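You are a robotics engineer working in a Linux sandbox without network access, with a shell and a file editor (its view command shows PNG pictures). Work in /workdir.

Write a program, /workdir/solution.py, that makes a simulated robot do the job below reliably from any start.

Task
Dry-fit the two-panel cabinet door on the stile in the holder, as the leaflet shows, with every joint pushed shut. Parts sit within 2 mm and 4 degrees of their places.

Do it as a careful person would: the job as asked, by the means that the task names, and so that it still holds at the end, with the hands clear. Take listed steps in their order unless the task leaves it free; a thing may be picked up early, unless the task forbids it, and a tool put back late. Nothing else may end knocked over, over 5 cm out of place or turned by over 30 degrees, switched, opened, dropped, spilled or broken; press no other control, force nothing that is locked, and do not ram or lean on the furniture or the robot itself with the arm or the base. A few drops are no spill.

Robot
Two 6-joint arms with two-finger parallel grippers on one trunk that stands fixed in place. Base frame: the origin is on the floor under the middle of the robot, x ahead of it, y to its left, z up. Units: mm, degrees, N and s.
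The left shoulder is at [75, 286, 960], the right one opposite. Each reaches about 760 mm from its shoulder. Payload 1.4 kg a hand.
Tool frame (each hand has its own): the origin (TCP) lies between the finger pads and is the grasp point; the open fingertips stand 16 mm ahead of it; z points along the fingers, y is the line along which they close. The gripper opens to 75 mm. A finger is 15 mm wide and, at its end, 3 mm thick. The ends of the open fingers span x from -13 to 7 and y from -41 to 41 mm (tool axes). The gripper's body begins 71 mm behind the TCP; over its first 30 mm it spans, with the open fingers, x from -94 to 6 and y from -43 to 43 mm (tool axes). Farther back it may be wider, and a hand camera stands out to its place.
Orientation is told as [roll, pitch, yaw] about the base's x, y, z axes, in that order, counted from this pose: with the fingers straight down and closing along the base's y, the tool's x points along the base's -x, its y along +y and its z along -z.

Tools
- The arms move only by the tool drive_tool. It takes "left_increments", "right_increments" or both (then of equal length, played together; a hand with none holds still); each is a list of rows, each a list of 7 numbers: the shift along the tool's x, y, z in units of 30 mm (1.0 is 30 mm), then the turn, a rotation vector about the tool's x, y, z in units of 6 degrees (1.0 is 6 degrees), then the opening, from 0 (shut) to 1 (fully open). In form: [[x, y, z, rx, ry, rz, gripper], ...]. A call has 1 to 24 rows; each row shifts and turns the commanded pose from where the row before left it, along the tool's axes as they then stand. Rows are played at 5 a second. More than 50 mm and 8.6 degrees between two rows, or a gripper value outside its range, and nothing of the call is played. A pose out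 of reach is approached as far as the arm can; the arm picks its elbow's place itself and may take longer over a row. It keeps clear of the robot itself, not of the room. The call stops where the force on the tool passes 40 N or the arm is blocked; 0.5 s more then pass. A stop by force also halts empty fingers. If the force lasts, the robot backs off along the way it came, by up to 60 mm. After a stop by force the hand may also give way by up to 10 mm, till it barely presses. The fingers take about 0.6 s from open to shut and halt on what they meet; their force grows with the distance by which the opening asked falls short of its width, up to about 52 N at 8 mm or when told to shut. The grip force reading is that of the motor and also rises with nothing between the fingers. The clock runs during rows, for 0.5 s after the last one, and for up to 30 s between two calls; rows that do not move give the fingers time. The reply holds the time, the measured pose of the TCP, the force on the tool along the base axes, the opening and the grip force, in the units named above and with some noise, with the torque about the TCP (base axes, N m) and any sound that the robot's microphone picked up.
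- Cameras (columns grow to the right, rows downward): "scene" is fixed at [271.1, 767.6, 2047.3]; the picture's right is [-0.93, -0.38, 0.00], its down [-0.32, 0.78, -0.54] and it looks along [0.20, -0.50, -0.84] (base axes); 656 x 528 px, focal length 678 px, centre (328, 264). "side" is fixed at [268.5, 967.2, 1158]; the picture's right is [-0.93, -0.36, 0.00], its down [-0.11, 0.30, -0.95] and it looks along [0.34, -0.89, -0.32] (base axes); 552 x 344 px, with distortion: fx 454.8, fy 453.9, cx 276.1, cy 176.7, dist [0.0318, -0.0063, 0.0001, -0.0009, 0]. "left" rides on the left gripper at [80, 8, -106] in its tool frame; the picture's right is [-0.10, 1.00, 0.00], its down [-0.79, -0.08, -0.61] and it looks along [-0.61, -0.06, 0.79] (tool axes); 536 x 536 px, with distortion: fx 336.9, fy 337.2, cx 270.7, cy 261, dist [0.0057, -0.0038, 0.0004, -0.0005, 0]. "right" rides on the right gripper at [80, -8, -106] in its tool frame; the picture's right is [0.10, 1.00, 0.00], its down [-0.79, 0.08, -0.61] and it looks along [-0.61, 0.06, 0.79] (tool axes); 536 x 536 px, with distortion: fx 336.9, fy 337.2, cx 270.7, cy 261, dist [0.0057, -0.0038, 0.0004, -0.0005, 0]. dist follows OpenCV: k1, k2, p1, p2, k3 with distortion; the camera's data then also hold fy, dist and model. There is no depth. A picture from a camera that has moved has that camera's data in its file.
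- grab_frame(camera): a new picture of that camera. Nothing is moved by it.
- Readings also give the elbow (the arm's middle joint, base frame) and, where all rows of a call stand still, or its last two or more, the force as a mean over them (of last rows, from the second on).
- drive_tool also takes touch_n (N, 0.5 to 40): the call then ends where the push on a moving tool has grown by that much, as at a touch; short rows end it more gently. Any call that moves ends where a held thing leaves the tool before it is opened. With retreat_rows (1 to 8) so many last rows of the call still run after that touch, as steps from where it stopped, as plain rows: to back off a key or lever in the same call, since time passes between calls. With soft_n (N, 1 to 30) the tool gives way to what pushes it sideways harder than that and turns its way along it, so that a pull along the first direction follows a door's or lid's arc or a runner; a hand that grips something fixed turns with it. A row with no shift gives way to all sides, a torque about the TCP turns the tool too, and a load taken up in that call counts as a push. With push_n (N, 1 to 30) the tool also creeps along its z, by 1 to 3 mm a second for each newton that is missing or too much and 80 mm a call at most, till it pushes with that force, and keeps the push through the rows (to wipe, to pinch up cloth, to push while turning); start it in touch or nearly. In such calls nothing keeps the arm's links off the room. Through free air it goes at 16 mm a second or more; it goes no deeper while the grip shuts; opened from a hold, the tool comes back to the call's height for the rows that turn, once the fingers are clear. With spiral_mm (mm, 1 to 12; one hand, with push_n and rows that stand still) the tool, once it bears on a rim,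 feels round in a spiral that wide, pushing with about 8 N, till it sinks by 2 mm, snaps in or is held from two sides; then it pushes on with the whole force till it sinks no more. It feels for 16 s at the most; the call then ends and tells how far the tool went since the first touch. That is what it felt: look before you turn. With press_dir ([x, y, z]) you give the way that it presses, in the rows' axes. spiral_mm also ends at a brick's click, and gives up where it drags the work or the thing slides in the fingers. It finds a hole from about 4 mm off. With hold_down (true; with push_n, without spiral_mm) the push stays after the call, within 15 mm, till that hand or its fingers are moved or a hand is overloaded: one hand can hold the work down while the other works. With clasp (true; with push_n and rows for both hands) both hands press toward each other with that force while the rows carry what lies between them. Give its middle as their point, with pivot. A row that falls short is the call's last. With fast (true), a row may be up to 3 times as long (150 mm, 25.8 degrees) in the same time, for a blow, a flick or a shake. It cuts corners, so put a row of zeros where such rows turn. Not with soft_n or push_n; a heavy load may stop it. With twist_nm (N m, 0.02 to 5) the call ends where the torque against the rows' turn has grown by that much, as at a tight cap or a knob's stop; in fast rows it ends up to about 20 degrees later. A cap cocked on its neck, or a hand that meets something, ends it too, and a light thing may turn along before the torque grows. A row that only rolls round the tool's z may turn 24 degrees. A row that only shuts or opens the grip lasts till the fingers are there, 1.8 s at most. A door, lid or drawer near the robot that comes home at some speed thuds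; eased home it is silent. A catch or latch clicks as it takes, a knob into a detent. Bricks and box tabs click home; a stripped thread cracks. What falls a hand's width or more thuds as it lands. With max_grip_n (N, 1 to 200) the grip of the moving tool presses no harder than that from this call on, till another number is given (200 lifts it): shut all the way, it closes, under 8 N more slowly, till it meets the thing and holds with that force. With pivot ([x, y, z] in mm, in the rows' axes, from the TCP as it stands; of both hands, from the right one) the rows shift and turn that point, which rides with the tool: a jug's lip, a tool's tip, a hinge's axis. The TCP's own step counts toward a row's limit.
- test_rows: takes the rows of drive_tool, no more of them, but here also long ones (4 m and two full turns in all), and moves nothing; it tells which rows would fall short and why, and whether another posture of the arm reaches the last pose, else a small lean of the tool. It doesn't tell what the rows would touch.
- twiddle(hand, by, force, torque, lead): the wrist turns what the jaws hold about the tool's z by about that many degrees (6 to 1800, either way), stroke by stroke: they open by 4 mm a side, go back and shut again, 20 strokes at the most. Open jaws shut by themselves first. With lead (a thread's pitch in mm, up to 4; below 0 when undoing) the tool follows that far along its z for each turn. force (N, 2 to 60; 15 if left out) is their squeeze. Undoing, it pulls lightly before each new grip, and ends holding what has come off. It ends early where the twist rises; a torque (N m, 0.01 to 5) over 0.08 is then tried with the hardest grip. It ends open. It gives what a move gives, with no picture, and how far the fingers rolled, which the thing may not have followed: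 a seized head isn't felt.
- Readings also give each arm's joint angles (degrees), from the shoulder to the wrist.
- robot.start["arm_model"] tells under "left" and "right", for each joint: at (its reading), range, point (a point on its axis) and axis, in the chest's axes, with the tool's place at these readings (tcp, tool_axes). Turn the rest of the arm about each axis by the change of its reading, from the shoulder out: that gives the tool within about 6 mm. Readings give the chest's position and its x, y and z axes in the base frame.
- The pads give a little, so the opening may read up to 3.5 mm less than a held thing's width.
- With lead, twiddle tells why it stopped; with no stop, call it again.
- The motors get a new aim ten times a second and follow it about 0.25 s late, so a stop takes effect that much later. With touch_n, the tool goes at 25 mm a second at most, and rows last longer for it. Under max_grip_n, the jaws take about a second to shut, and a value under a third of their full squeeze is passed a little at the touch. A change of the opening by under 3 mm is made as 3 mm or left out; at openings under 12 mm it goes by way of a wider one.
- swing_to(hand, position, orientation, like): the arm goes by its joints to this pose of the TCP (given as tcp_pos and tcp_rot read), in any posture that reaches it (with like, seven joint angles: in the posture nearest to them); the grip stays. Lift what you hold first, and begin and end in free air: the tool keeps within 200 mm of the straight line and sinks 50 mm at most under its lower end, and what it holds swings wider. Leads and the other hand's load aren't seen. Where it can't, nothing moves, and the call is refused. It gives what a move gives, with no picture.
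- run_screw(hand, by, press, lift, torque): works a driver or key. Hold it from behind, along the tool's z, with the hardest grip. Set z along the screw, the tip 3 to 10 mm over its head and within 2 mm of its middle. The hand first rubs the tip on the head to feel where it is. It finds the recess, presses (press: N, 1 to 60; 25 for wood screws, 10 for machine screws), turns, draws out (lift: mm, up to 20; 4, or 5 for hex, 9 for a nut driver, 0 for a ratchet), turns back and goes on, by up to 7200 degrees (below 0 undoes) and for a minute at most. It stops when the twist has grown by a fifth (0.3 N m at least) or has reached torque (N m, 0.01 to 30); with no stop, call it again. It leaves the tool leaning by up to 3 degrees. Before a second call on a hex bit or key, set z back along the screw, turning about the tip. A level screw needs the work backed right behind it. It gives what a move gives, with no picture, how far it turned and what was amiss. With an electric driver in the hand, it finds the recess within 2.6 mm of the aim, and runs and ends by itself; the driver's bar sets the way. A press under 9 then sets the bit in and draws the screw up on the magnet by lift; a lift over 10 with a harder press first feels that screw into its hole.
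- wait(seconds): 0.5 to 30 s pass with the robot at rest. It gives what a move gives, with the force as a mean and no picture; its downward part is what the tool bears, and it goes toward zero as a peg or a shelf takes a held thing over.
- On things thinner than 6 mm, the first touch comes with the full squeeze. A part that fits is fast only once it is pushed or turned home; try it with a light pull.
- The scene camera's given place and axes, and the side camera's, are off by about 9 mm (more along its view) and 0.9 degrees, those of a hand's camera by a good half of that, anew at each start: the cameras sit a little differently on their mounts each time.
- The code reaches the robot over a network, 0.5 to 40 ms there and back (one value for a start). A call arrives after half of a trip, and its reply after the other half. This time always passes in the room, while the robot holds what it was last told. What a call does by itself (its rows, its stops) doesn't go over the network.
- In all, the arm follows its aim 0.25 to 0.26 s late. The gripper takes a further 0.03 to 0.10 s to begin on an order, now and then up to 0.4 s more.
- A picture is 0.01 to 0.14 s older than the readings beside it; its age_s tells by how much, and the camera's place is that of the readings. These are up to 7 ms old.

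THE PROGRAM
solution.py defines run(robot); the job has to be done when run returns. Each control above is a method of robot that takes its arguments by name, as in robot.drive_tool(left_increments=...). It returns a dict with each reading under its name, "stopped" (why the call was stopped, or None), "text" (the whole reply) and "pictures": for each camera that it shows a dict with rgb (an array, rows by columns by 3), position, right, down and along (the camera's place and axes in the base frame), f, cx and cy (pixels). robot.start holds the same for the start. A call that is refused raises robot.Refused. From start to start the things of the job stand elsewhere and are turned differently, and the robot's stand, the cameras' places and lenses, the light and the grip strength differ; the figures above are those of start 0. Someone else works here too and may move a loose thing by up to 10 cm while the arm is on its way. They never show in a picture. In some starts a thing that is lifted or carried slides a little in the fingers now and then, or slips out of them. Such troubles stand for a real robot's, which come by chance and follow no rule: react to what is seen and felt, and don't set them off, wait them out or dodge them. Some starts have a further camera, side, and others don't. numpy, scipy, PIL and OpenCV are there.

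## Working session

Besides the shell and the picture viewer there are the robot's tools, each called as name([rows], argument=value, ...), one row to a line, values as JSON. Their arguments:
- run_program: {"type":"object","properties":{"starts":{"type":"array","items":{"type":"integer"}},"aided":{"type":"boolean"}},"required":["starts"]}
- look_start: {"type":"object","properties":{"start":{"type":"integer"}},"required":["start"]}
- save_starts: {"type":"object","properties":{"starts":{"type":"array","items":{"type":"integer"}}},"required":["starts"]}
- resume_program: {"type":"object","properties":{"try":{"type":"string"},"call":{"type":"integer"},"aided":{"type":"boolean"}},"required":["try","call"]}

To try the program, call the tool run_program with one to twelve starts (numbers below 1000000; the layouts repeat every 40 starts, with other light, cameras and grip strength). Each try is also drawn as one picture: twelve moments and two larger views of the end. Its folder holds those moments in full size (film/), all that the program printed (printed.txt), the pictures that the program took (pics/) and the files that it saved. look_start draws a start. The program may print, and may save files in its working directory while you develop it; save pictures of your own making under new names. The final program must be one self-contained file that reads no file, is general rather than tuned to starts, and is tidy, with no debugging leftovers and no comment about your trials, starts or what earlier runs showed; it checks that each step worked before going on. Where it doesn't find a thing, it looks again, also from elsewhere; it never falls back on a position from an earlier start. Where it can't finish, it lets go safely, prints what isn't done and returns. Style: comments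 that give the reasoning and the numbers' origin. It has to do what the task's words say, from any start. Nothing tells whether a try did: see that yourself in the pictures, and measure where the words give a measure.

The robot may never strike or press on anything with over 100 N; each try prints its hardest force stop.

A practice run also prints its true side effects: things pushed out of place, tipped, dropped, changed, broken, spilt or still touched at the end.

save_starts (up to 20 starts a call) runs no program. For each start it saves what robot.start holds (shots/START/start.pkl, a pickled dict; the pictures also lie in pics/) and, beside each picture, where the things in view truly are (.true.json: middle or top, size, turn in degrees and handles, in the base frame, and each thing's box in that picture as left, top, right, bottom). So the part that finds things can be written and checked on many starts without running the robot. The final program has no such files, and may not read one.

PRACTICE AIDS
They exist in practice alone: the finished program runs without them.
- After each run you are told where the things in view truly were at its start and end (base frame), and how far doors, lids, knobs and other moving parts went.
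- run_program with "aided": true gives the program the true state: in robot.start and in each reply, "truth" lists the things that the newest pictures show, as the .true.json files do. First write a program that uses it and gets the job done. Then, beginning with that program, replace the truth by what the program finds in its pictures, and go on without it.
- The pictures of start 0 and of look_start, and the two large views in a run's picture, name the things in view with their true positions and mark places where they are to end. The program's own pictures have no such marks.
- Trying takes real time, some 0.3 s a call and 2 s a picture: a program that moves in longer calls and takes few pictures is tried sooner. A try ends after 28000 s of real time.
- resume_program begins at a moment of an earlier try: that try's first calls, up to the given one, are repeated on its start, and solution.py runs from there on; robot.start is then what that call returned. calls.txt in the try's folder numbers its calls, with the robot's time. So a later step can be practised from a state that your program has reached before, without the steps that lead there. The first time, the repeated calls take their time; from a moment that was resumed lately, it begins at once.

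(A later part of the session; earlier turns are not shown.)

```bash
cd /workdir; cat src/h_plan.py src/i_skills.py
```

```text
# ---------------------------------------------------------------------------
# Planning: which hand grips a part how, and whether it has to change hands on its way
# ---------------------------------------------------------------------------

HANDOVER = 1.0                          # costs are counted in hand-overs


def cramp(gap, leeway, fine=False):
    """What it costs to work close to things, or close to the arm's limits."""
    return np.where((gap > 0.5) & (leeway > 1), 0.7 * np.clip(1 - gap / 8, 0, 1)
                    + (1.8 if fine else 0.6) * np.clip(1 - leeway / 35, 0, 1) ** 2, np.inf)


def strain(arm, poses, opening, things):
    """What it costs the arm to take up each of a few poses in turn, for a stack of such choices."""
    q, leeway = arm.solve(poses)
    leeway, gap = leeway.min(0), np.zeros(leeway.shape[1:])
    gap[leeway > 1] = body_gap(arm.balls(q[:, leeway > 1], opening), ARM_RADII, things).min(0)
    return cramp(gap, leeway)


def pick_pose(arm, part, grasp, lean):
    """Where the jaws shut. A leaning hand tips the part into line as it grips and lifts."""
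    T = part.T @ grasp
    across = unit(T[..., :3, 1] * (1, 1, 0))
    outward = np.sign((across * (T[..., :3, 3] - (60, 300 * arm.side, 0))).sum(-1, keepdims=True))
    return tipped(T, np.cross(across * outward, Z), lean)


def pick_opening(width, lean):
    return np.minimum(width + 20 + lean / 2, OPEN)


def pick_options(cell, arm, part):
    """The cost of each grasp for taking the part from where it rests, and the lean it needs."""
    grasps = part.kind.grasps
    best, leans = np.full(len(grasps.T), np.inf), np.zeros(len(grasps.T))
    for lean in part.kind.leans:
        T = pick_pose(arm, part, grasps.T, lean)
        q, leeway = arm.solve(np.array([T, T @ shift(z=-grasps.approach / 2),
                                        T @ shift(z=-grasps.approach), shift(z=part.kind.lift) @ T]))
        leeway, cost = leeway.min(0), grasps.cost + (lean / 25) ** 2
        i = np.flatnonzero((leeway > 1) & (cost < best))
        balls = arm.balls(q[:3, i], pick_opening(grasps.width[i], lean))
        cost = cost[i] + cramp(body_gap(balls, ARM_RADII, cell.obstacles()).min(0), leeway[i])
        leans[i[cost < best[i]]] = lean
        best[i] = np.minimum(best[i], cost)
    return best, leans


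def pick_cost(cell, part):
    return min(pick_options(cell, arm, part)[0].min() for arm in cell.arms)


class Fitting:
    """One way to put a part into its seat: turned by a flip, and leaning toward the robot."""

    def __init__(self, seat, flip, lean, hold):
        self.seat, self.flip, self.lean, self.hold = seat, flip, lean, hold
        self.tilt = max(lean, seat.wedge)       # as it arrives
        self.at_mouth = hold > seat.entry - 8

    def tool(self, grasp, height, tilt, beyond=0.0):
        """The tool's pose with the part above its seat, tilted toward the robot about its foot.

        The foot is the near lower edge, `beyond` mm farther from the robot than in the seat.
        """
        seat, half = self.seat, self.seat.kind.shape.half
        T = seat.T
        if seat.rails and height < seat.entry - 8:      # the rails now go along with the part
            T = seat.upright
            beyond -= np.sin(tilt * DEG) * (height - 8.6) * np.interp(seat.entry - height, (8, 35), (0, 1))
        axis, up = T[:3, 0] * -np.sign(T[1, 0]), upward(T)[:3, 2]
        away = np.cross(up, axis)
        T = pose(EYE, up * height + away * beyond) @ T
        return tipped(T @ self.flip @ grasp, axis, tilt, T[:3, 3] - up * half[2] - away * half[1])


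def seat_options(cell, arm, part, seat, grasps):
    """The cost of each grasp for fitting the part, and the way that it would be fitted."""
    best, ways = np.full(len(grasps.T), np.inf), np.full(len(grasps.T), None)
    things = cell.obstacles(part)
    for (lean, hold, extra), flip in itertools.product(seat.ways, part.kind.flips):
        way = Fitting(seat, flip, lean, hold)
        cost = grasps.cost + extra
        i = np.flatnonzero(cost < best)
        G = grasps.T[i]
        last = way.tool(G, hold, lean)
        back = grasps.back[i] * (part.shape is not PANEL)       # a panel drops out of the way
        q, leeway = arm.solve(np.array([last, last @ shift(z=-back), way.tool(G, seat.entry - 2, lean),
                                        way.tool(G, seat.entry + 10, way.tilt)]))
        leeway = leeway.min(0) - 3
        i, q, leeway = i[leeway > 1], q[:, leeway > 1], leeway[leeway > 1]
        gap = body_gap(arm.balls(q, grasps.width[i] + 6), ARM_RADII, things).min(0)
        cost = cost[i] + cramp(gap, leeway, True) + bool(seat.joints) * arm.give(q[0]) / 25
        ways[i[cost < best[i]]] = way
        best[i] = np.minimum(best[i], cost)
    return best, ways


class Meetings:
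    """Random poses of a part in the air over the bench, where both hands may reach it."""

    def __init__(self, cell, part):
        self.cell, self.part, count = cell, part, 700
        x = max(cell.holder.T[0, 3] - 150, 390)
        self.T = pose(Rotation.random(count, random_state=cell.rng).as_matrix(),
                      cell.rng.uniform((x - 30, -70, 860), (x + 40, 70, 1080), (count, 3)))

    def reached(self, arm, grasps):
        return arm.solve(self.T @ grasps.T[:, None])[1] > 20

    def costs(self, giver, given, taken):
        """For every pair of a grasp of the giver and one of the other hand."""
        chances = self.reached(giver, given) @ self.reached(giver.other, taken).T.astype(float)
        cost = np.full(chances.shape, np.inf)
        holding = hand_centres(given.T, given.width + 6)
        taking = hand_centres(taken.T, pick_opening(taken.width, 0) - 6)
        for i, row in enumerate(chances):
            j = np.flatnonzero(row > 1)
            gap = ball_gap(holding[i], HAND_BALLS[:, 3], taking[j], HAND_BALLS[:, 3])
            cost[i, j] = np.where(gap > 4, HANDOVER + 1 / row[j] + np.clip(1 - gap / 16, 0, 1),
                                  np.inf)
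        return cost

    def best(self, giver, given, taken):
        """The part's pose at which one pair of grasps has the most room, or None."""
        taker, kind, things = giver.other, self.part.kind, self.cell.obstacles(self.part)
        (a, a_leeway), (b, b_leeway) = (
            arm.solve(self.T @ G.T @ shift(z=np.linspace(0, -G.approach, 3))[:, None])
            for arm, G in ((giver, given), (taker, taken)))
        leeway = np.minimum(a_leeway, b_leeway).min(0)
        i = np.flatnonzero(leeway > 8)
        a, b = giver.balls(a[:, i], given.width + 8), taker.balls(b[:, i], taken.width + 14)
        part, arms = apply(self.T[i], kind.balls), slice(len(HAND_BALLS), None)
        room = np.minimum.reduce([
            body_gap(a, ARM_RADII, things).min(0), body_gap(b, ARM_RADII, things).min(0),
            body_gap(part, kind.radii, things),
            *(ball_gap(p[0][:, arms], ARM_RADII[arms], q[0], ARM_RADII) for p, q in ((a, b), (b, a))),
            *(ball_gap(p[0][:, arms], ARM_RADII[arms], part, kind.radii) for p in (a, b))])
        hands = np.minimum(ball_gap(a[0], ARM_RADII, b, ARM_RADII),
                           ball_gap(a, ARM_RADII, b[0], ARM_RADII)).min(0)
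        cost = self.T[i, 2, 3] / 200 - np.minimum(room, 45) / 30 - np.minimum(leeway[i], 50) / 50
        cost[(room < 18) | (hands < 2)] = np.inf
        return self.T[i[cost.argmin()]] if np.isfinite(cost).any() else None


def cheapest(cost, count):
    index = np.argsort(cost)[:count]
    return index[np.isfinite(cost[index])]


class Plan:
    """The cheapest chain of grasps from where a part is into its seat; only its start is kept.

    `arm` has or takes the part by `grasp` (leaning by `lean`). It then fits it in the `way`
    given, or else passes it on at the pose `meeting` to the other hand's grasp `taken`.
    """

    def __init__(self, cell, part, seat):
        self.part, grasps, self.cost = part, part.kind.grasps[:], np.inf
        # What has failed is not just repeated: each setback makes the choice more random.
        grasps.cost = grasps.cost + cell.rng.uniform(0, 0.2 * cell.setbacks, len(grasps.cost))
        self.way = self.meeting = None
        ends = {arm: seat_options(cell, arm, part, seat, grasps) for arm in cell.arms}
        holder = cell.hand_with(part)
        if holder:
            held = Grasps(holder.grasp[None], np.array([holder.width]),
                          np.array([0.5 * max(holder.failures - 1, 0)]), part.kind.way_out(holder.grasp[None]))
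            starts = {holder: (held, np.zeros(1), np.zeros(1))}
        else:
            starts = {arm: (grasps, *pick_options(cell, arm, part)) for arm in cell.arms}
        for arm, (first, cost, leans) in starts.items():
            end, ways = seat_options(cell, arm, part, seat, first) if holder else ends[arm]
            i = np.argmin(cost + end)
            if cost[i] + end[i] < self.cost:
                self.cost, self.way = cost[i] + end[i], ways[i]
                self.arm, self.grasp, self.lean = arm, first[i], leans[i]
        meetings = Meetings(cell, part)
        for twice, (arm, (first, cost, leans)) in itertools.product((0, 1), starts.items()):
            end = ends[arm if twice else arm.other][0]
            if cost.min() + end.min() + (1 + twice) * HANDOVER >= self.cost:
                continue
            i, k = cheapest(cost, 12 if twice else 36), cheapest(end, 16 if twice else 48)
            if twice:
                j = np.arange(len(grasps.T))
                back = meetings.costs(arm, grasps[k], grasps).T + end[k]
            else:
                j, back = k, end[k, None]
            there = cost[i, None] + meetings.costs(arm, first[i], grasps[j]) + grasps.cost[j]
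            for _ in range(25):
                total = there + back.min(1)
                a, b = np.unravel_index(total.argmin(), total.shape)
                c = back[b].argmin()
                if total[a, b] >= self.cost:
                    break
                if twice and meetings.best(arm.other, grasps[j[b]], grasps[k[c]]) is None:
                    back[b, c] = np.inf
                elif (meeting := meetings.best(arm, first[i[a]], grasps[j[b]])) is None:
                    there[a, b] = np.inf
                else:
                    self.cost, self.way, self.meeting = total[a, b], None, meeting
                    self.arm, self.grasp, self.lean = arm, first[i[a]], leans[i[a]]
                    self.taken = grasps[j[b]]


# ---------------------------------------------------------------------------
# Taking a part, and passing it from hand to hand
# ---------------------------------------------------------------------------

def clamp(arm, part, width):
    """Shuts the jaws and, if they close on the part, notes how it must now lie between them."""
    before = part.T
    arm.jaws(0)
    if not -4.5 < arm.width - width < 2.5:
        raise Setback(f"the jaws did not close on the {part.name}")
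    arm.other.held, part.carrier, part.examined, part.jammed = None, None, False, False
    arm.held, arm.grasp, arm.gripped, arm.failures = part, squared(inv(before) @ arm.tool()), width, 0


def close_in(cell, arm, goal, approach, freedoms):
    """Brings the fingers to a goal in two stages, each after a look."""
    for stop, mm, reach in ((approach - 21, 8, 30), (0, 2, 10)):
        cell.locate([arm], freedoms(mm), reach, 0.38)       # things in the trays show faintly
        off = log6(inv(goal()) @ arm.tool())[:3]
        if norm(off[:2]) > 3:
            arm.move(goal() @ shift(z=off[2]))
        arm.settle(goal() @ shift(z=-stop))


def take(cell, plan, part):
    arm, grasp = plan.arm, plan.grasp

    def goal():
        return pick_pose(arm, part, grasp.T, plan.lean)

    cell.park(arm.other)
    arm.jaws(pick_opening(grasp.width, plan.lean))
    cell.travel(arm, goal() @ shift(z=-grasp.approach))
    cell.group(part)[0].examined = False        # until the close look has borne it out
    close_in(cell, arm, goal, grasp.approach, lambda mm: cell.loose(part, mm))
    cell.group(part)[0].examined = True
    lifted = shift(z=part.kind.lift) @ goal()
    clamp(arm, part, grasp.width)
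    say('clamped', arm.width, log6(inv(grasp.T) @ arm.grasp))
    arm.move(lifted)
    cell.look([arm], [cell.in_jaws(arm)], 20)


def hand_over(cell, plan, part):
    giver, taker, taken = plan.arm, plan.arm.other, plan.taken
    if ball_gap(giver.balls(giver.solve(plan.meeting @ giver.grasp)[0]), ARM_RADII,
                taker.balls(), ARM_RADII) < 60:
        cell.park(taker)
    cell.travel(giver, plan.meeting @ giver.grasp)
    taker.jaws(pick_opening(taken.width, 0) - 4)
    cell.travel(taker, part.T @ taken.T @ shift(z=-taken.approach))
    close_in(cell, taker, lambda: part.T @ taken.T, taken.approach,
             lambda mm: [in_space(part, mm, mm / 2)])
    clamp(taker, part, taken.width)
    draw_back(giver, part)
    cell.look([taker], [cell.in_jaws(taker)], 20)


def put_down(cell, arm):
    """Lays the held part on a free spot of the bench, as flat as the grasp allows."""
    part, count = arm.held, 3000
    R = (rz(cell.rng.uniform(0, 360, count)) @ rx(15 * cell.rng.integers(24, size=count))
         @ ry(90 * cell.rng.integers(4, size=count)))
    places = cell.holder.T[:3, 3] + cell.rng.uniform((-190, -500, 0), (100, 500, 0), (count, 3))
    places[:, 2] = TABLE + np.abs(R[:, 2]) @ part.shape.half
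    T = pose(R, places)
    q, leeway = arm.solve(np.array([T, shift(z=30) @ T]) @ arm.grasp)
    i = np.flatnonzero(leeway.min(0) > 5)
    room = body_gap(apply(T[i], part.kind.balls), part.kind.radii, cell.obstacles(part), bench=False)
    gap = body_gap(arm.balls(q[0, i], arm.width + 14), ARM_RADII, cell.obstacles(part))
    cost = places[i, 2] / 5 - room / 20 + cramp(np.minimum(gap, room - 8), leeway.min(0)[i])
    if not np.isfinite(cost).any():
        raise Setback(f"there is no room to put the {part.name} down")
    goal = T[i[cost.argmin()]] @ arm.grasp
    cell.park(arm.other)
    cell.travel(arm, shift(z=30) @ goal)
    arm.move(shift(z=-2) @ goal, speed=4)
    let_go(arm)


def draw_back(arm, part):
    arm.jaws(arm.width + 15)
    arm.move(arm.tool() @ shift(z=-part.kind.way_out(arm.grasp) - 3))


def let_go(arm):
    part, arm.held = arm.held, None
    arm.relax()
    draw_back(arm, part)


# ---------------------------------------------------------------------------
# Sliding the stand round where no hand gets in line with its panels, and back again
# ---------------------------------------------------------------------------

GRIP_RADIUS = 75.0      # of the stand's friction on the bench: 50 if spread evenly, 90 at the corners
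IN_PLACE = 0.85         # of the 50 mm and 30 degrees that the stand may end out of place
# Grips on a panel's upright edges, deep enough to hold when they come at a slant.
HANDLES = np.array([flip @ T for flip in HALF_TURNS[:2] for T, _, _ in
                    grips(1, [(42, 0, z) for z in (0, 30, 58)], fan(-X, 1, (-6, -20, -35)), 3)])


class Stroke:
    """A push with the shut fingertips along `way` at a spot on the stand's side, in the stand's frame.

    The stand turns about a fixed pivot through the poses `path`, and the hand turns with it.
    """

    TIPS = np.array([0, 0, 14.0])

    def __init__(self, spot, way, length):
        self.spot, self.way, self.length, lever = spot, way, length, np.cross(spot, way)[2]
        pivot, angle = np.cross(Z, way) * GRIP_RADIUS ** 2 / lever, length * lever / (GRIP_RADIUS ** 2 + lever ** 2)
        self.path = about(pivot, rz(np.linspace(0, angle / DEG, 5)))

    def short_of(self, hand):
        return shift(*-22 * self.way) @ hand

    def choose_hand(self, cell, stand):
        """The cost of this push, with the arm and the hand's pose that are best for it."""
        group = cell.group(stand)
        others, places = cell.obstacles(*group), stand.T @ self.path
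        heading, dip, roll = grid(np.arctan2(self.way[1], self.way[0]) / DEG + np.arange(-45, 46, 15),
                                  (25, 35, 45, 60, 75), range(-90, 91, 45))
        R = rz(heading) @ ry(dip - 90) @ DOWN @ rz(roll)
        hands = pose(R, self.spot - R @ self.TIPS)
        start = stand.T @ self.short_of(hands)
        pushing = np.array([*(places[::2, None] @ hands), places[-1] @ hands @ shift(z=-40)])
        costs = [strain(arm, np.array([start @ shift(z=-40), start]), 0, others + group)
                 + strain(arm, pushing, 0, others) for arm in cell.arms]
        arm, hand = np.unravel_index(np.argmin(costs), np.shape(costs))
        return np.min(costs) if slides_freely(places, others) else np.inf, cell.arms[arm], hands[hand]

    def play(self, cell, stand, arm, hand):
        cell.park(arm.other)
        cell.shut(arm)
        cell.travel(arm, stand.T @ self.short_of(hand) @ shift(z=-40))
        stand.examined = False
        close_in(cell, arm, lambda: stand.T @ self.short_of(hand), 40, lambda mm: cell.loose(stand, mm))
        places = stand.T @ self.path
        # It takes about 1 N to slide the empty stand.
        arm.through(list(arm.solve(places @ hand)[0]), 6, point=self.TIPS, force=places[2, :3, :3] @ self.way)
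        slide_to(cell, stand, places[-1])
        say('stroke', self.length, log6(stand.T), log6(inv(stand.T @ hand) @ arm.tool()))
        arm.move(shift(*-8 * stand.T[:3, :3] @ self.way) @ arm.tool() @ shift(z=-35))


STROKES = [Stroke(STAND.half * (side * EYE[axis] + end * EYE[1 - axis]) + 4 * Z, rz(slant) @ EYE[axis] * -side,
                  length) for axis, side, end, slant, length in itertools.product(
                      (0, 1), (-1, 1), (-0.8, -0.5, -0.2, 0.2, 0.5, 0.8), (-15, 0, 15), (15, 25, 38, 52, 70))]


def displacement(home, T):
    way = log6(inv(home) @ T)
    return np.maximum(norm(way[..., :2]) / 50, np.abs((way[..., 5] + 90) % 180 - 90) / 30)


def stand_room(places, others):
    rim = np.column_stack(grid(np.linspace(-65, 65, 6), np.linspace(-40, 40, 4), [0]))
    return body_gap(apply(places, rim), np.full(len(rim), 12), others, bench=False)


def slides_freely(places, others):
    room = stand_room(places, others)
    return room.min() >= min(room[0], 6)


def slide_to(cell, stand, T):
    """Notes that the stand has slid to about T; it has to be looked at again."""
    level = pose(rz(np.arctan2(T[1, 0], T[0, 0]) / DEG), (*T[:2, 3], stand.T[2, 3]))
    motion, stand.examined = level @ inv(stand.T), False
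    for body in cell.group(stand):
        body.T = motion @ body.T


def plan_drag(cell, stand, home):
    """An arm, a panel and a handle on it, the slant at which that is reached, and the stand's new place."""
    group = cell.group(stand)
    others, slants = cell.obstacles(*group), np.arange(-60, 61, 7.5)
    x, y, angle = cell.rng.normal((-18, 0, 0), (26, 20, 30), (1500, 3)).T
    places = shift(x, y) @ home @ pose(rz(angle))
    places = places[stand_room(places, others) > 8]
    handles = np.array([inv(stand.T) @ upward(panel.T) @ HANDLES for panel in group[1:]])
    held = {arm: strain(arm, places[None, :, None, None] @ handles, 26, others) for arm in cell.arms}
    # A place is good if all panels are easy to take there, and it is near the old one, or else one
    # push away from the robot brings the stand back.
    pushed = displacement(home, places[:, None] @ np.array([stroke.path[-1] for stroke in STROKES]))
    pushed[places[:, 0, :3] @ np.array([stroke.way for stroke in STROKES]).T < 0.6] = np.inf
    out = displacement(home, places)
    worth = np.minimum(*held.values()).min(2).sum(1) + np.where(
        out < IN_PLACE - 0.05, 0.2 * out, 0.3 + 0.1 * out + np.maximum(pushed.min(1) - 0.5, 0))
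    options = []
    for arm in cell.arms:
        first = tipped(stand.T @ handles, Z, slants[:, None, None, None])
        costs = (strain(arm, np.array([first, first @ shift(z=-42)]), 48, cell.obstacles())
                 + (slants[:, None, None] / 90) ** 2 + HANDLES[:, 2, 3] / 600)      # high up, it tips
        for s, p, h in np.argwhere(np.isfinite(costs)):
            way = log6(inv(first[s, p, h]) @ places @ handles[p, h])
            total = costs[s, p, h] + worth + held[arm][:, p, h] / 2 + norm(way * (1, 1, 1, 2, 2, 2)) / 800
            options += [(total[n], arm, p, h, slants[s], first[s, p, h], way[n]) for n in cheapest(total, 6)]
    for cost, arm, p, h, slant, first, way in sorted(options, key=lambda option: option[0])[:300]:
        path = first @ exp6(np.linspace(0, way, 5))
        swept = np.vstack([tipped(stand.T @ handles[p, h], Z, np.linspace(0, slant, 4)[:, None]), path])
        if slides_freely(swept @ inv(handles[p, h]), others) and np.isfinite(strain(arm, path[:, None], 6, others)):
            say('drag %.2f' % cost, arm.name, p, log6(HANDLES[h]), slant, log6(inv(home) @ path[-1] @ inv(handles[p, h])))
            return arm, group[1 + p], HANDLES[h], slant, path[-1] @ inv(handles[p, h])
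    raise NoWay("the stand cannot be slid round")


def bring_round(cell, stand):
    """Pinches a panel's edge at a slant, which turns the stand into line, and drags it by that."""
    arm, panel, handle, slant, place = plan_drag(cell, stand, cell.displaced.setdefault(stand, stand.T))

    def goal():
        return tipped(upward(panel.T) @ handle, Z, slant)

    cell.park(arm.other)
    arm.jaws(48)
    cell.travel(arm, goal() @ shift(z=-42))
    stand.examined = False
    close_in(cell, arm, goal, 42, lambda mm: cell.loose(panel, mm))
    grip = inv(stand.T) @ upward(panel.T) @ handle
    for opening in (30, 22, 14, 0):
        arm.jaws(opening)
        say('pinch', arm.width, arm.force)
    if abs(arm.width - 5) > 3:
        raise Setback("the jaws did not close on the panel")
    try:
        way = (place @ grip - arm.tool())[:3, 3] * (1, 1, 0)
        arm.move(place @ grip, speed=6, force=way / max(norm(way), 15) * 2)     # 2 N slide it
        arm.relax()
    finally:
        slide_to(cell, stand, arm.tool() @ inv(grip))
    say('dragged', log6(inv(place) @ stand.T), arm.force)
    arm.jaws(26)
    arm.move(arm.tool() @ shift(z=-42))


def push_toward(cell, stand, home):
    """Plays the stroke that leaves the stand nearest to its place."""
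    best, choice = np.inf, None
    for stroke in STROKES:
        left = displacement(home, stand.T @ stroke.path[-1]) + stroke.length / 300
        if left < min(best, displacement(home, stand.T)):
            cost, arm, hand = stroke.choose_hand(cell, stand)
            if left + cost / 2 < best:
                best, choice = left + cost / 2, (stroke, arm, hand)
    if not choice:
        raise NoWay("no hand reaches where the stand has to be pushed")
    stroke, arm, hand = choice
    say('poke', '%.2f' % best, arm.name, stroke.length, stroke.way, stroke.spot, log6(hand))
    stroke.play(cell, stand, arm, hand)


def put_back(cell):
    for stand, home in cell.displaced.items():
        for _ in range(5):
            survey(cell)
            if stand not in cell.bodies:
                raise Setback("the stand is not found")
            say('put back', '%.2f' % displacement(home, stand.T), log6(inv(home) @ stand.T))
            if displacement(home, stand.T) < IN_PLACE:
                break
            push_toward(cell, stand, home)
        else:
            raise Setback("the stand does not go back to its place")
```

```bash
cd /workdir; cat src/j_fitting.py
```

```text
# ---------------------------------------------------------------------------
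# Putting a part into its seat, and pushing it home
# ---------------------------------------------------------------------------

SHUT = 0.9                              # a joint with a smaller gap (mm) is taken as shut
NEARLY = 1.4                            # the last pushes on the upper stile shut such a gap below
FORCES = (18, 27, 35, 41)               # push fits take up to about 25 N; the robot stops at 40
FLANK = np.array([5.4, 0, 2])           # on the straight side of the shut fingers
# What the pictures cannot resolve is searched for, a little way along and across the door.
SEARCH = ((0, 0), (0, 0), (0, 1.5), (0, -1.5), (1.5, 0), (-1.5, 0))


def look_at_joint(cell, freedom):
    """Both hand cameras look, so that neither has to judge a distance along its line of sight."""
    standing = cell.door and cell.door[0] not in freedom.members
    return cell.locate(cell.arms, [freedom] + (cell.rocking() if standing else []), 16, 0.42)


def lower_edge(arm, way):
    """The two ends of the held part's lower edge, in the tool's frame."""
    half, up = way.seat.kind.shape.half, np.sign(way.seat.T[2, 2])
    return apply(inv(way.flip @ arm.grasp), [(s * half[0], 0, -half[2] * up) for s in (-1, 1)])


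def line_up(cell, arm, way, offset):
    """Brings the part's lower edge to just above where it goes in."""
    seat = way.seat
    beyond = seat.kind.shape.half[1] * 0.65 if seat.wedge else 0
    for height in (7, 4, 4, 4, 4):
        views = look_at_joint(cell, cell.in_jaws(arm))
        if height == 7 and seat.kind.lopsided and groove_contrast(cell, views, arm.held) < -0.06:
            arm.grasp = TWIST @ arm.grasp
            arm.carry()
            raise Setback(f"the {arm.held.name} has its groove on the other side")
        goal = shift(*offset) @ way.tool(arm.grasp, seat.entry + height, way.tilt, beyond)
        ends = lower_edge(arm, way)
        off = apply(arm.tool(), ends) - apply(goal, ends)
        say('line', height, off.ravel())
        if height == 4 and norm(off[:, :2]).max() < 1.0 and np.abs(off[:, 2]).max() < 3:
            return
        arm.settle(goal, 0.8, points=ends)


def entered(cell, arm, seat, depth, within=8):
    """Looks whether the held part is so deep in its seat at both ends; beside it, it is 13 mm off."""
    look_at_joint(cell, cell.in_jaws(arm))
    misses = seat.misses(arm.held.T)
    say('entered', misses.ravel(), arm.force, np.array([cell.lean(r) for r in seat.rails]))
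    return misses[:, 2].max() < seat.entry - depth and np.abs(misses[:, :2]).max() < within


def plug_in(cell, arm, way, offset):
    """Lowers a part onto its tapered tenons; tells whether it went past their tips."""
    seat, part = way.seat, arm.held
    arm.move(shift(*offset) @ way.tool(arm.grasp, seat.entry - 3, 0), speed=3)
    say('down', seat.misses(part.T).ravel(), arm.force)
    if seat.misses(part.T)[:, 2].max() > seat.entry - 3.5:
        arm.shove(4, 6, sway=sway(seat))
    return entered(cell, arm, seat, 2)


def slide_in(cell, arm, way, offset):
    """Lowers a panel past its bevel into both grooves, and then on as far as the hand can go."""
    seat = way.seat
    arm.move(shift(*offset) @ way.tool(arm.grasp, seat.entry - 7.5, way.lean), speed=3)
    if seat.misses(arm.held.T)[:, 2].max() > seat.entry - 5:
        arm.shove(3, 1.5, lower_edge(arm, way).mean(0), sway=sway(seat))
    if not entered(cell, arm, seat, 4 - way.lean / 15, 5):
        return False
    if not way.at_mouth:
        for heights in np.split(np.linspace(seat.entry - 14, way.hold, 10), [2]):
            arm.through([arm.solve(way.tool(arm.grasp, height, way.lean))[0] for height in heights], 8)
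            say('slid', seat.misses(arm.held.T).ravel(), arm.force)
            if seat.misses(arm.held.T)[:, 2].max() > heights[-1] + 8:
                arm.relax()             # the hand cants it; let go, it goes on by itself
                return entered(cell, arm, seat, 11, 3)
    return True


def release_panel(cell, arm, way):
    """Lets a panel slide home. One that leans in the mouth of its grooves is first stood up.

    For that the jaws open to a loose fork: it need not be in line with the panel, so it gets farther.
    """
    part, upright = arm.held, way.tool(arm.grasp, way.hold, -1)
    angles, tip = np.arange(0, 41, 5), apply(upright, 16 * Z)
    forks = 11 + (part.kind.way_out(arm.grasp) - 10) * np.tan(angles * DEG)
    goals = shift(forks / 2 - 3) @ tipped(upright, unit(np.cross(upright[:3, 2], X)), angles[:, None], tip)
    best = np.argmax(np.minimum(arm.solve(goals)[1], 10))
    arm.relax()
    arm.held = None
    if way.at_mouth:
        arm.jaws(forks[best])
        part.T = way.seat.T @ shift(z=way.hold) @ way.flip
        arm.move(goals[best], speed=3)
        say('stood up', angles[best], forks[best], log6(inv(goals[best]) @ arm.tool()))
    arm.jaws(50)


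def wedge_in(cell, arm, way, offset):
    """Sets the tilted stile's foot into the holder, draws it against the near blocks and rights it.

    The arm is too soft to press by overshooting, so it is told the forces: down, and toward itself.
    """
    seat, foot = way.seat, lower_edge(arm, way).mean(0)

    def go(stages, down, back):
        path, _ = arm.solve(np.array([shift(*offset) @ way.tool(arm.grasp, seat.entry - depth, tilt, beyond)
                                      for depth, tilt, beyond in stages]))
        arm.through(list(path), 8, force=-down * Z - back * X, point=foot)
        say('wedge', np.array(stages[-1]), seat.misses(arm.held.T).ravel(), arm.force, arm.width)

    go([(2, way.tilt, 0.65 * seat.kind.shape.half[1])], 1, 0)
    go([(3, way.tilt, 0)], 2, 3)
    if way.tilt > way.lean:
        go([(4, tilt, 0) for tilt in np.linspace(way.tilt, way.lean, 4)], 1, 1.5)
    if way.lean:                        # let go at the mouth, it rights itself by its weight
        return entered(cell, arm, seat, 0.5, 4)
    go([(7, 0, 0), (10, 0, 0)], 0, 0)
    if not entered(cell, arm, seat, 3, 5):
        return False
    offset = 0 * offset
    go([(depth, 0, 0) for depth in np.linspace(10, seat.entry, 4)], 0, 0)
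    return True


def sway(seat):
    """How much a push may swing across the door: a fraction of a newton tips the rails."""
    return 0.25 if seat.rails else 1.0


def coaxing(seat, part):
    """The sideways force that frees a loose fit: toward its lower end, and against its tilt."""
    ends, up = seat.misses(part.T)[:, 2], part.T[:3, 2] * np.sign(part.T[2, 2])
    force = seat.T[:3, 0] * np.clip((ends[0] - ends[1]) / 2, -4, 4) - X * np.clip(40 * up[0], -3, 3)
    return 0 * Z if seat.joints or seat.rails else force


def push_home(cell, arm, way):
    """Pushes a gripped part down to where it is to be let go, unless it slides in the jaws."""
    seat, part, grasp = way.seat, arm.held, arm.grasp
    for count, force in enumerate(seat.pushes):
        gap = seat.misses(part.T)[:, 2].max() - way.hold
        if gap < SHUT + count / 2 or norm(log6(inv(grasp) @ arm.grasp)[:3]) > 3.5:
            break
        arm.shove(min(gap, 14), force, aside=coaxing(seat, part), sway=sway(seat))
        say('push', force, seat.misses(part.T).ravel(), arm.force, 'give %.1f' % arm.give(arm.q))
        look_at_joint(cell, cell.in_jaws(arm, 3))
        say('   seen', seat.misses(part.T).ravel(), log6(inv(grasp) @ arm.grasp), np.array([cell.lean(r) for r in seat.rails]))
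    # A rail can swivel on its tenon; it is left square, for the panels' sake. Others are left upright.
    if seat.rails and abs(cell.lean(seat.rails[0])) > 1.5:
        arm.move(seat.upright @ inv(seat.T) @ arm.tool(), speed=3)
    askew = log6(inv(seat.T @ way.flip) @ part.T)[5] * part.T[2, 2]
    if abs(askew) > 1.2 and part.name == "rail":
        arm.move(about(part.T[:3, 3], rz(-askew)) @ arm.tool(), speed=3)
        say('square', askew, log6(inv(seat.T @ way.flip) @ part.T))


def in_seat(seat, part, mm):
    """A part in its seat can slide up and down, rock a little, and has some play."""
    half = seat.kind.shape.half
    foot = part.T @ shift(z=(10 - half[2]) * np.sign(part.T[2, 2]))
    rock = min(1.5, mm / half[0] / DEG)
    return Freedom([part], foot, [0.5, 0.3, mm, 1.0, rock, min(1.0, 0.3 / half[0] / DEG)])


def follow_down(cell, way, part):
    """Finds a loose-fitting part that was let go: it may have slid home, part way, or not at all."""
    seat, perched = way.seat, part.T
    views = [cell.view(arm) for arm in cell.arms]
    cell.bodies.remove(part)
    cell.look(cell.arms, cell.rocking() if cell.door else (), 24, views)
    cell.bodies.append(part)
    results = []
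    for height in (None, *np.arange(0, seat.misses(perched)[:, 2].max() + 4, 8)):
        part.T = perched if height is None else seat.T @ shift(z=height) @ way.flip
        fit = Fit(views, [part], cell.bodies, [in_space(part, 3, 4) if height is None
                                               else in_seat(seat, part, 3)], 12)
        results.append((fit.evidence([part]) * (0.9 if height is None else 1), part.T))
    evidence, part.T = max(results, key=lambda result: result[0])
    say('followed', np.array([e for e, _ in results]), seat.misses(part.T).ravel())
    if evidence < 0:
        cell.lose(part)
        raise Setback(f"the {part.name} is gone from its seat")


def fit_part(cell, plan, part):
    arm, way, seat = plan.arm, plan.way, plan.way.seat
    half = seat.kind.shape.half
    mouth = seat.T[:3, 3] + Z * (seat.entry - half[2])
    cell.attend(arm, [way.tool(arm.grasp, seat.entry + 16, way.tilt), way.tool(arm.grasp, way.hold, way.lean)],
                mouth + corners((-half[0], 0, 3), (half[0], 0, 25)) @ cell.holder.T[:3, :3].T)
    insert = plug_in if seat.joints else wedge_in if seat.wedge else slide_in
    for along, across in SEARCH:
        offset = cell.holder.T[:3, :3] @ (along, across, 0)
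        line_up(cell, arm, way, offset)
        above = arm.tool()
        if insert(cell, arm, way, offset):
            break
        arm.move(shift(z=above[2, 3] - arm.tool()[2, 3] + 3) @ arm.tool())
    else:
        raise Setback(f"the {part.name} does not go in")
    if not way.lean:
        with contextlib.suppress(Setback):
            push_home(cell, arm, way)
    if part.shape is PANEL:
        release_panel(cell, arm, way)
    else:
        let_go(arm)
    part.examined = True
    if not seat.joints:
        follow_down(cell, way, part)
        if seat.flip(part) is None:
            raise Setback(f"the {part.name} has not gone into its seat")
    cell.seat(seat, part, way.flip)


def press_pose(cell, arm, seat, point, force):
    """The cheapest way to set the shut fingers on a point, and the tool's point that bears."""
    part = seat.part
    heading, pitch, roll = grid(range(-90, 91, 15), [*range(0, 76, 6), 90], range(-90, 91, 30))
    level = pitch == 90
    R = rz(heading) @ ry(-pitch) @ DOWN @ rz((roll - heading) * ~level)
    # The tips' lowest edge bears; it is set a little short, as the tips' end holds better on a
    # narrow top than their flank.
    tip = corners((-4.5, -2.5, 16), (3.5, 2.5, 16))
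    low = np.exp(-(R @ tip.T)[:, 2] / 0.5)
    bearing = np.where(level[:, None], FLANK, (low / low.sum(1, keepdims=True)) @ tip)
    T = pose(R, point - (R @ bearing[..., None])[..., 0])
    q, leeway = arm.solve(np.array([shift(z=14) @ T, shift(z=-8) @ T]))
    # Closing across the door, the tips would be narrow enough to sink into a mortise.
    i = np.flatnonzero((leeway.min(0) > 8) & (np.abs(R[:, 0, 1]) < 0.75))
    gap = body_gap(arm.balls(q[1, i], 0), ARM_RADII, cell.obstacles(*cell.door))
    door = body_gap(arm.balls(q[0, i], 0), ARM_RADII, cell.door) - 10
    give = arm.give(q[1, i])
    # On a swaying, narrow edge only the level flank stays put, but it makes the arm very soft.
    skids = bool(seat.rails) * (part.shape.half[1] < 6 or force < 5) * 3 * np.abs(R[i, 0, 2])
    cost = np.full(len(T), np.inf)
    cost[i] = (np.where(level[i], 1.2, pitch[i] / 40 + skids) + np.abs(roll[i]) / 300 + give / 10
               + np.maximum(force - LONGEST_LEAD / give, 0) / 8
               + cramp(np.minimum(gap, 2 * door), leeway.min(0)[i]))
    best = cost.argmin()
    return cost[best], T[best], bearing[best]


def lowered(seat, part, x, by):
    """Where the part is if it has gone down at x; a long one then turns about its other end."""
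    if len(seat.joints) < 2 or not x:
        return shift(z=-by) @ part.T
    return part.T @ about(-x * X, ry(by / (2 * x) / DEG * np.sign(part.T[2, 2])))


def press(cell, seat, x, forces):
    """Presses on a part's top at x along it, harder and harder, until that joint has gone down.

    A door that leans is first drawn upright, by the friction of a light touch.
    """
    part = seat.part

    def spot(T=None):
        return apply(upward(part.T if T is None else T), (x, 0, part.shape.half[2]))

    def gap():
        return np.interp(x, part.shape.half[0] * np.array([-1, 1]), seat.misses(part.T)[:, 2])

    def look(mm):
        look_at_joint(cell, in_seat(seat, part, mm))
        part.T = seat.snap(part.T)

    def right_door():
        astray = (spot() - spot(seat.upright))[0]
        if seat.rails and abs(astray) > (4 if max(forces) > 1 else 1.5):
            arm.move(shift(-astray) @ arm.tool(), speed=3, force=-2 * Z, point=bearing)
            say('righted', astray)

    options = [(*press_pose(cell, arm, seat, spot(), np.median(forces)), arm) for arm in cell.arms]
    cost, T, bearing, arm = min(options, key=lambda option: option[0])
    if np.isinf(cost):
        raise NoWay("no hand reaches where the part has to be pressed")
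    start, stroke = gap(), 7 if seat.joints else 30
    cell.shut(arm)
    cell.attend(arm, [shift(z=14) @ T, T], spot() + corners((0, -25, 2), (0, 25, 20)))
    for height in (6, 3):
        look(1.5)
        T[:3, 3] = spot() - T[:3, :3] @ bearing
        arm.settle(shift(z=height) @ T, points=[bearing])
    arm.move(shift(z=-2) @ T, speed=3)
    for force in forces:
        right_door()
        before = apply(arm.tool(), bearing)[2]
        arm.shove(np.clip(gap(), 0, stroke), force, bearing, coaxing(seat, part), sway(seat))
        sunk = max(before - apply(arm.tool(), bearing)[2], 0)
        part.T = lowered(seat, part, x, np.clip(gap(), 0, sunk))
        look(1.5 + sunk / 2)
        astray = apply(arm.tool(), bearing) - spot()
        say('press', arm.name, x, force, 'give %.1f pitch %.0f sunk %.1f' % (arm.give(arm.q), angle_between(T[:3, 2], -Z), sunk), seat.misses(part.T).ravel(), astray, np.array([cell.lean(r) for r in seat.rails]))
        if gap() < max(SHUT, start - 7 if len(seat.joints) > 1 else 0) or norm(astray[:2]) > 7:
            break
    right_door()
    arm.move(shift(z=20) @ arm.tool())


def inspect(cell, seat):
    """Measures how far a part stands proud of its seat, looking from elsewhere if need be."""
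    part = seat.part
    for arm in (None, *cell.arms):
        with contextlib.suppress(Setback):
            if arm:
                cell.watch(arm, apply(part.T, part.shape.vertices) + 3 * Z, fresh=[arm.q])
            look_at_joint(cell, in_seat(seat, part, 2.5))
            say('seated', seat.name, seat.misses(part.T).ravel(), np.array([cell.lean(r) for r in seat.rails]))
            if seat.flip(part) is not None:
                gaps, part.T = seat.gaps(part.T), seat.snap(part.T)
                return gaps
    cell.lose(part)
    raise Setback(f"the {part.name} is not in its seat")


def drive_home(cell, seat):
    """Presses on a part until all its joints are shut, and leaves the door upright.

    Tells the widest gap that is left. A panel has 3 mm of room under the upper stile. That stile
    stands 150 mm above where the door leans from, so it may lean by about a degree only.
    """
    last = seat is cell.seats[-1]
    allowed = 2.5 if seat.kind is PANEL_KIND else SHUT if last else NEARLY
    for count in range(1 + 3 * max(len(seat.joints), 1)):
        gaps = inspect(cell, seat)
        if gaps.max() > allowed:
            # Pressed at an end, a stile may just see-saw about a tight joint in its middle.
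            joint = 1 if last and count % 2 == 0 and gaps[1] > 2 else gaps.argmax()
            press(cell, seat, (seat.joints or [0])[joint], FORCES if seat.joints else (3, 5, 8))
        elif seat.rails and abs(np.mean([*map(cell.lean, seat.rails)])) > (1.0 if last else ASKEW):
            press(cell, seat, 0, [1])
        else:
            return gaps.max()
    return inspect(cell, seat).max()
```

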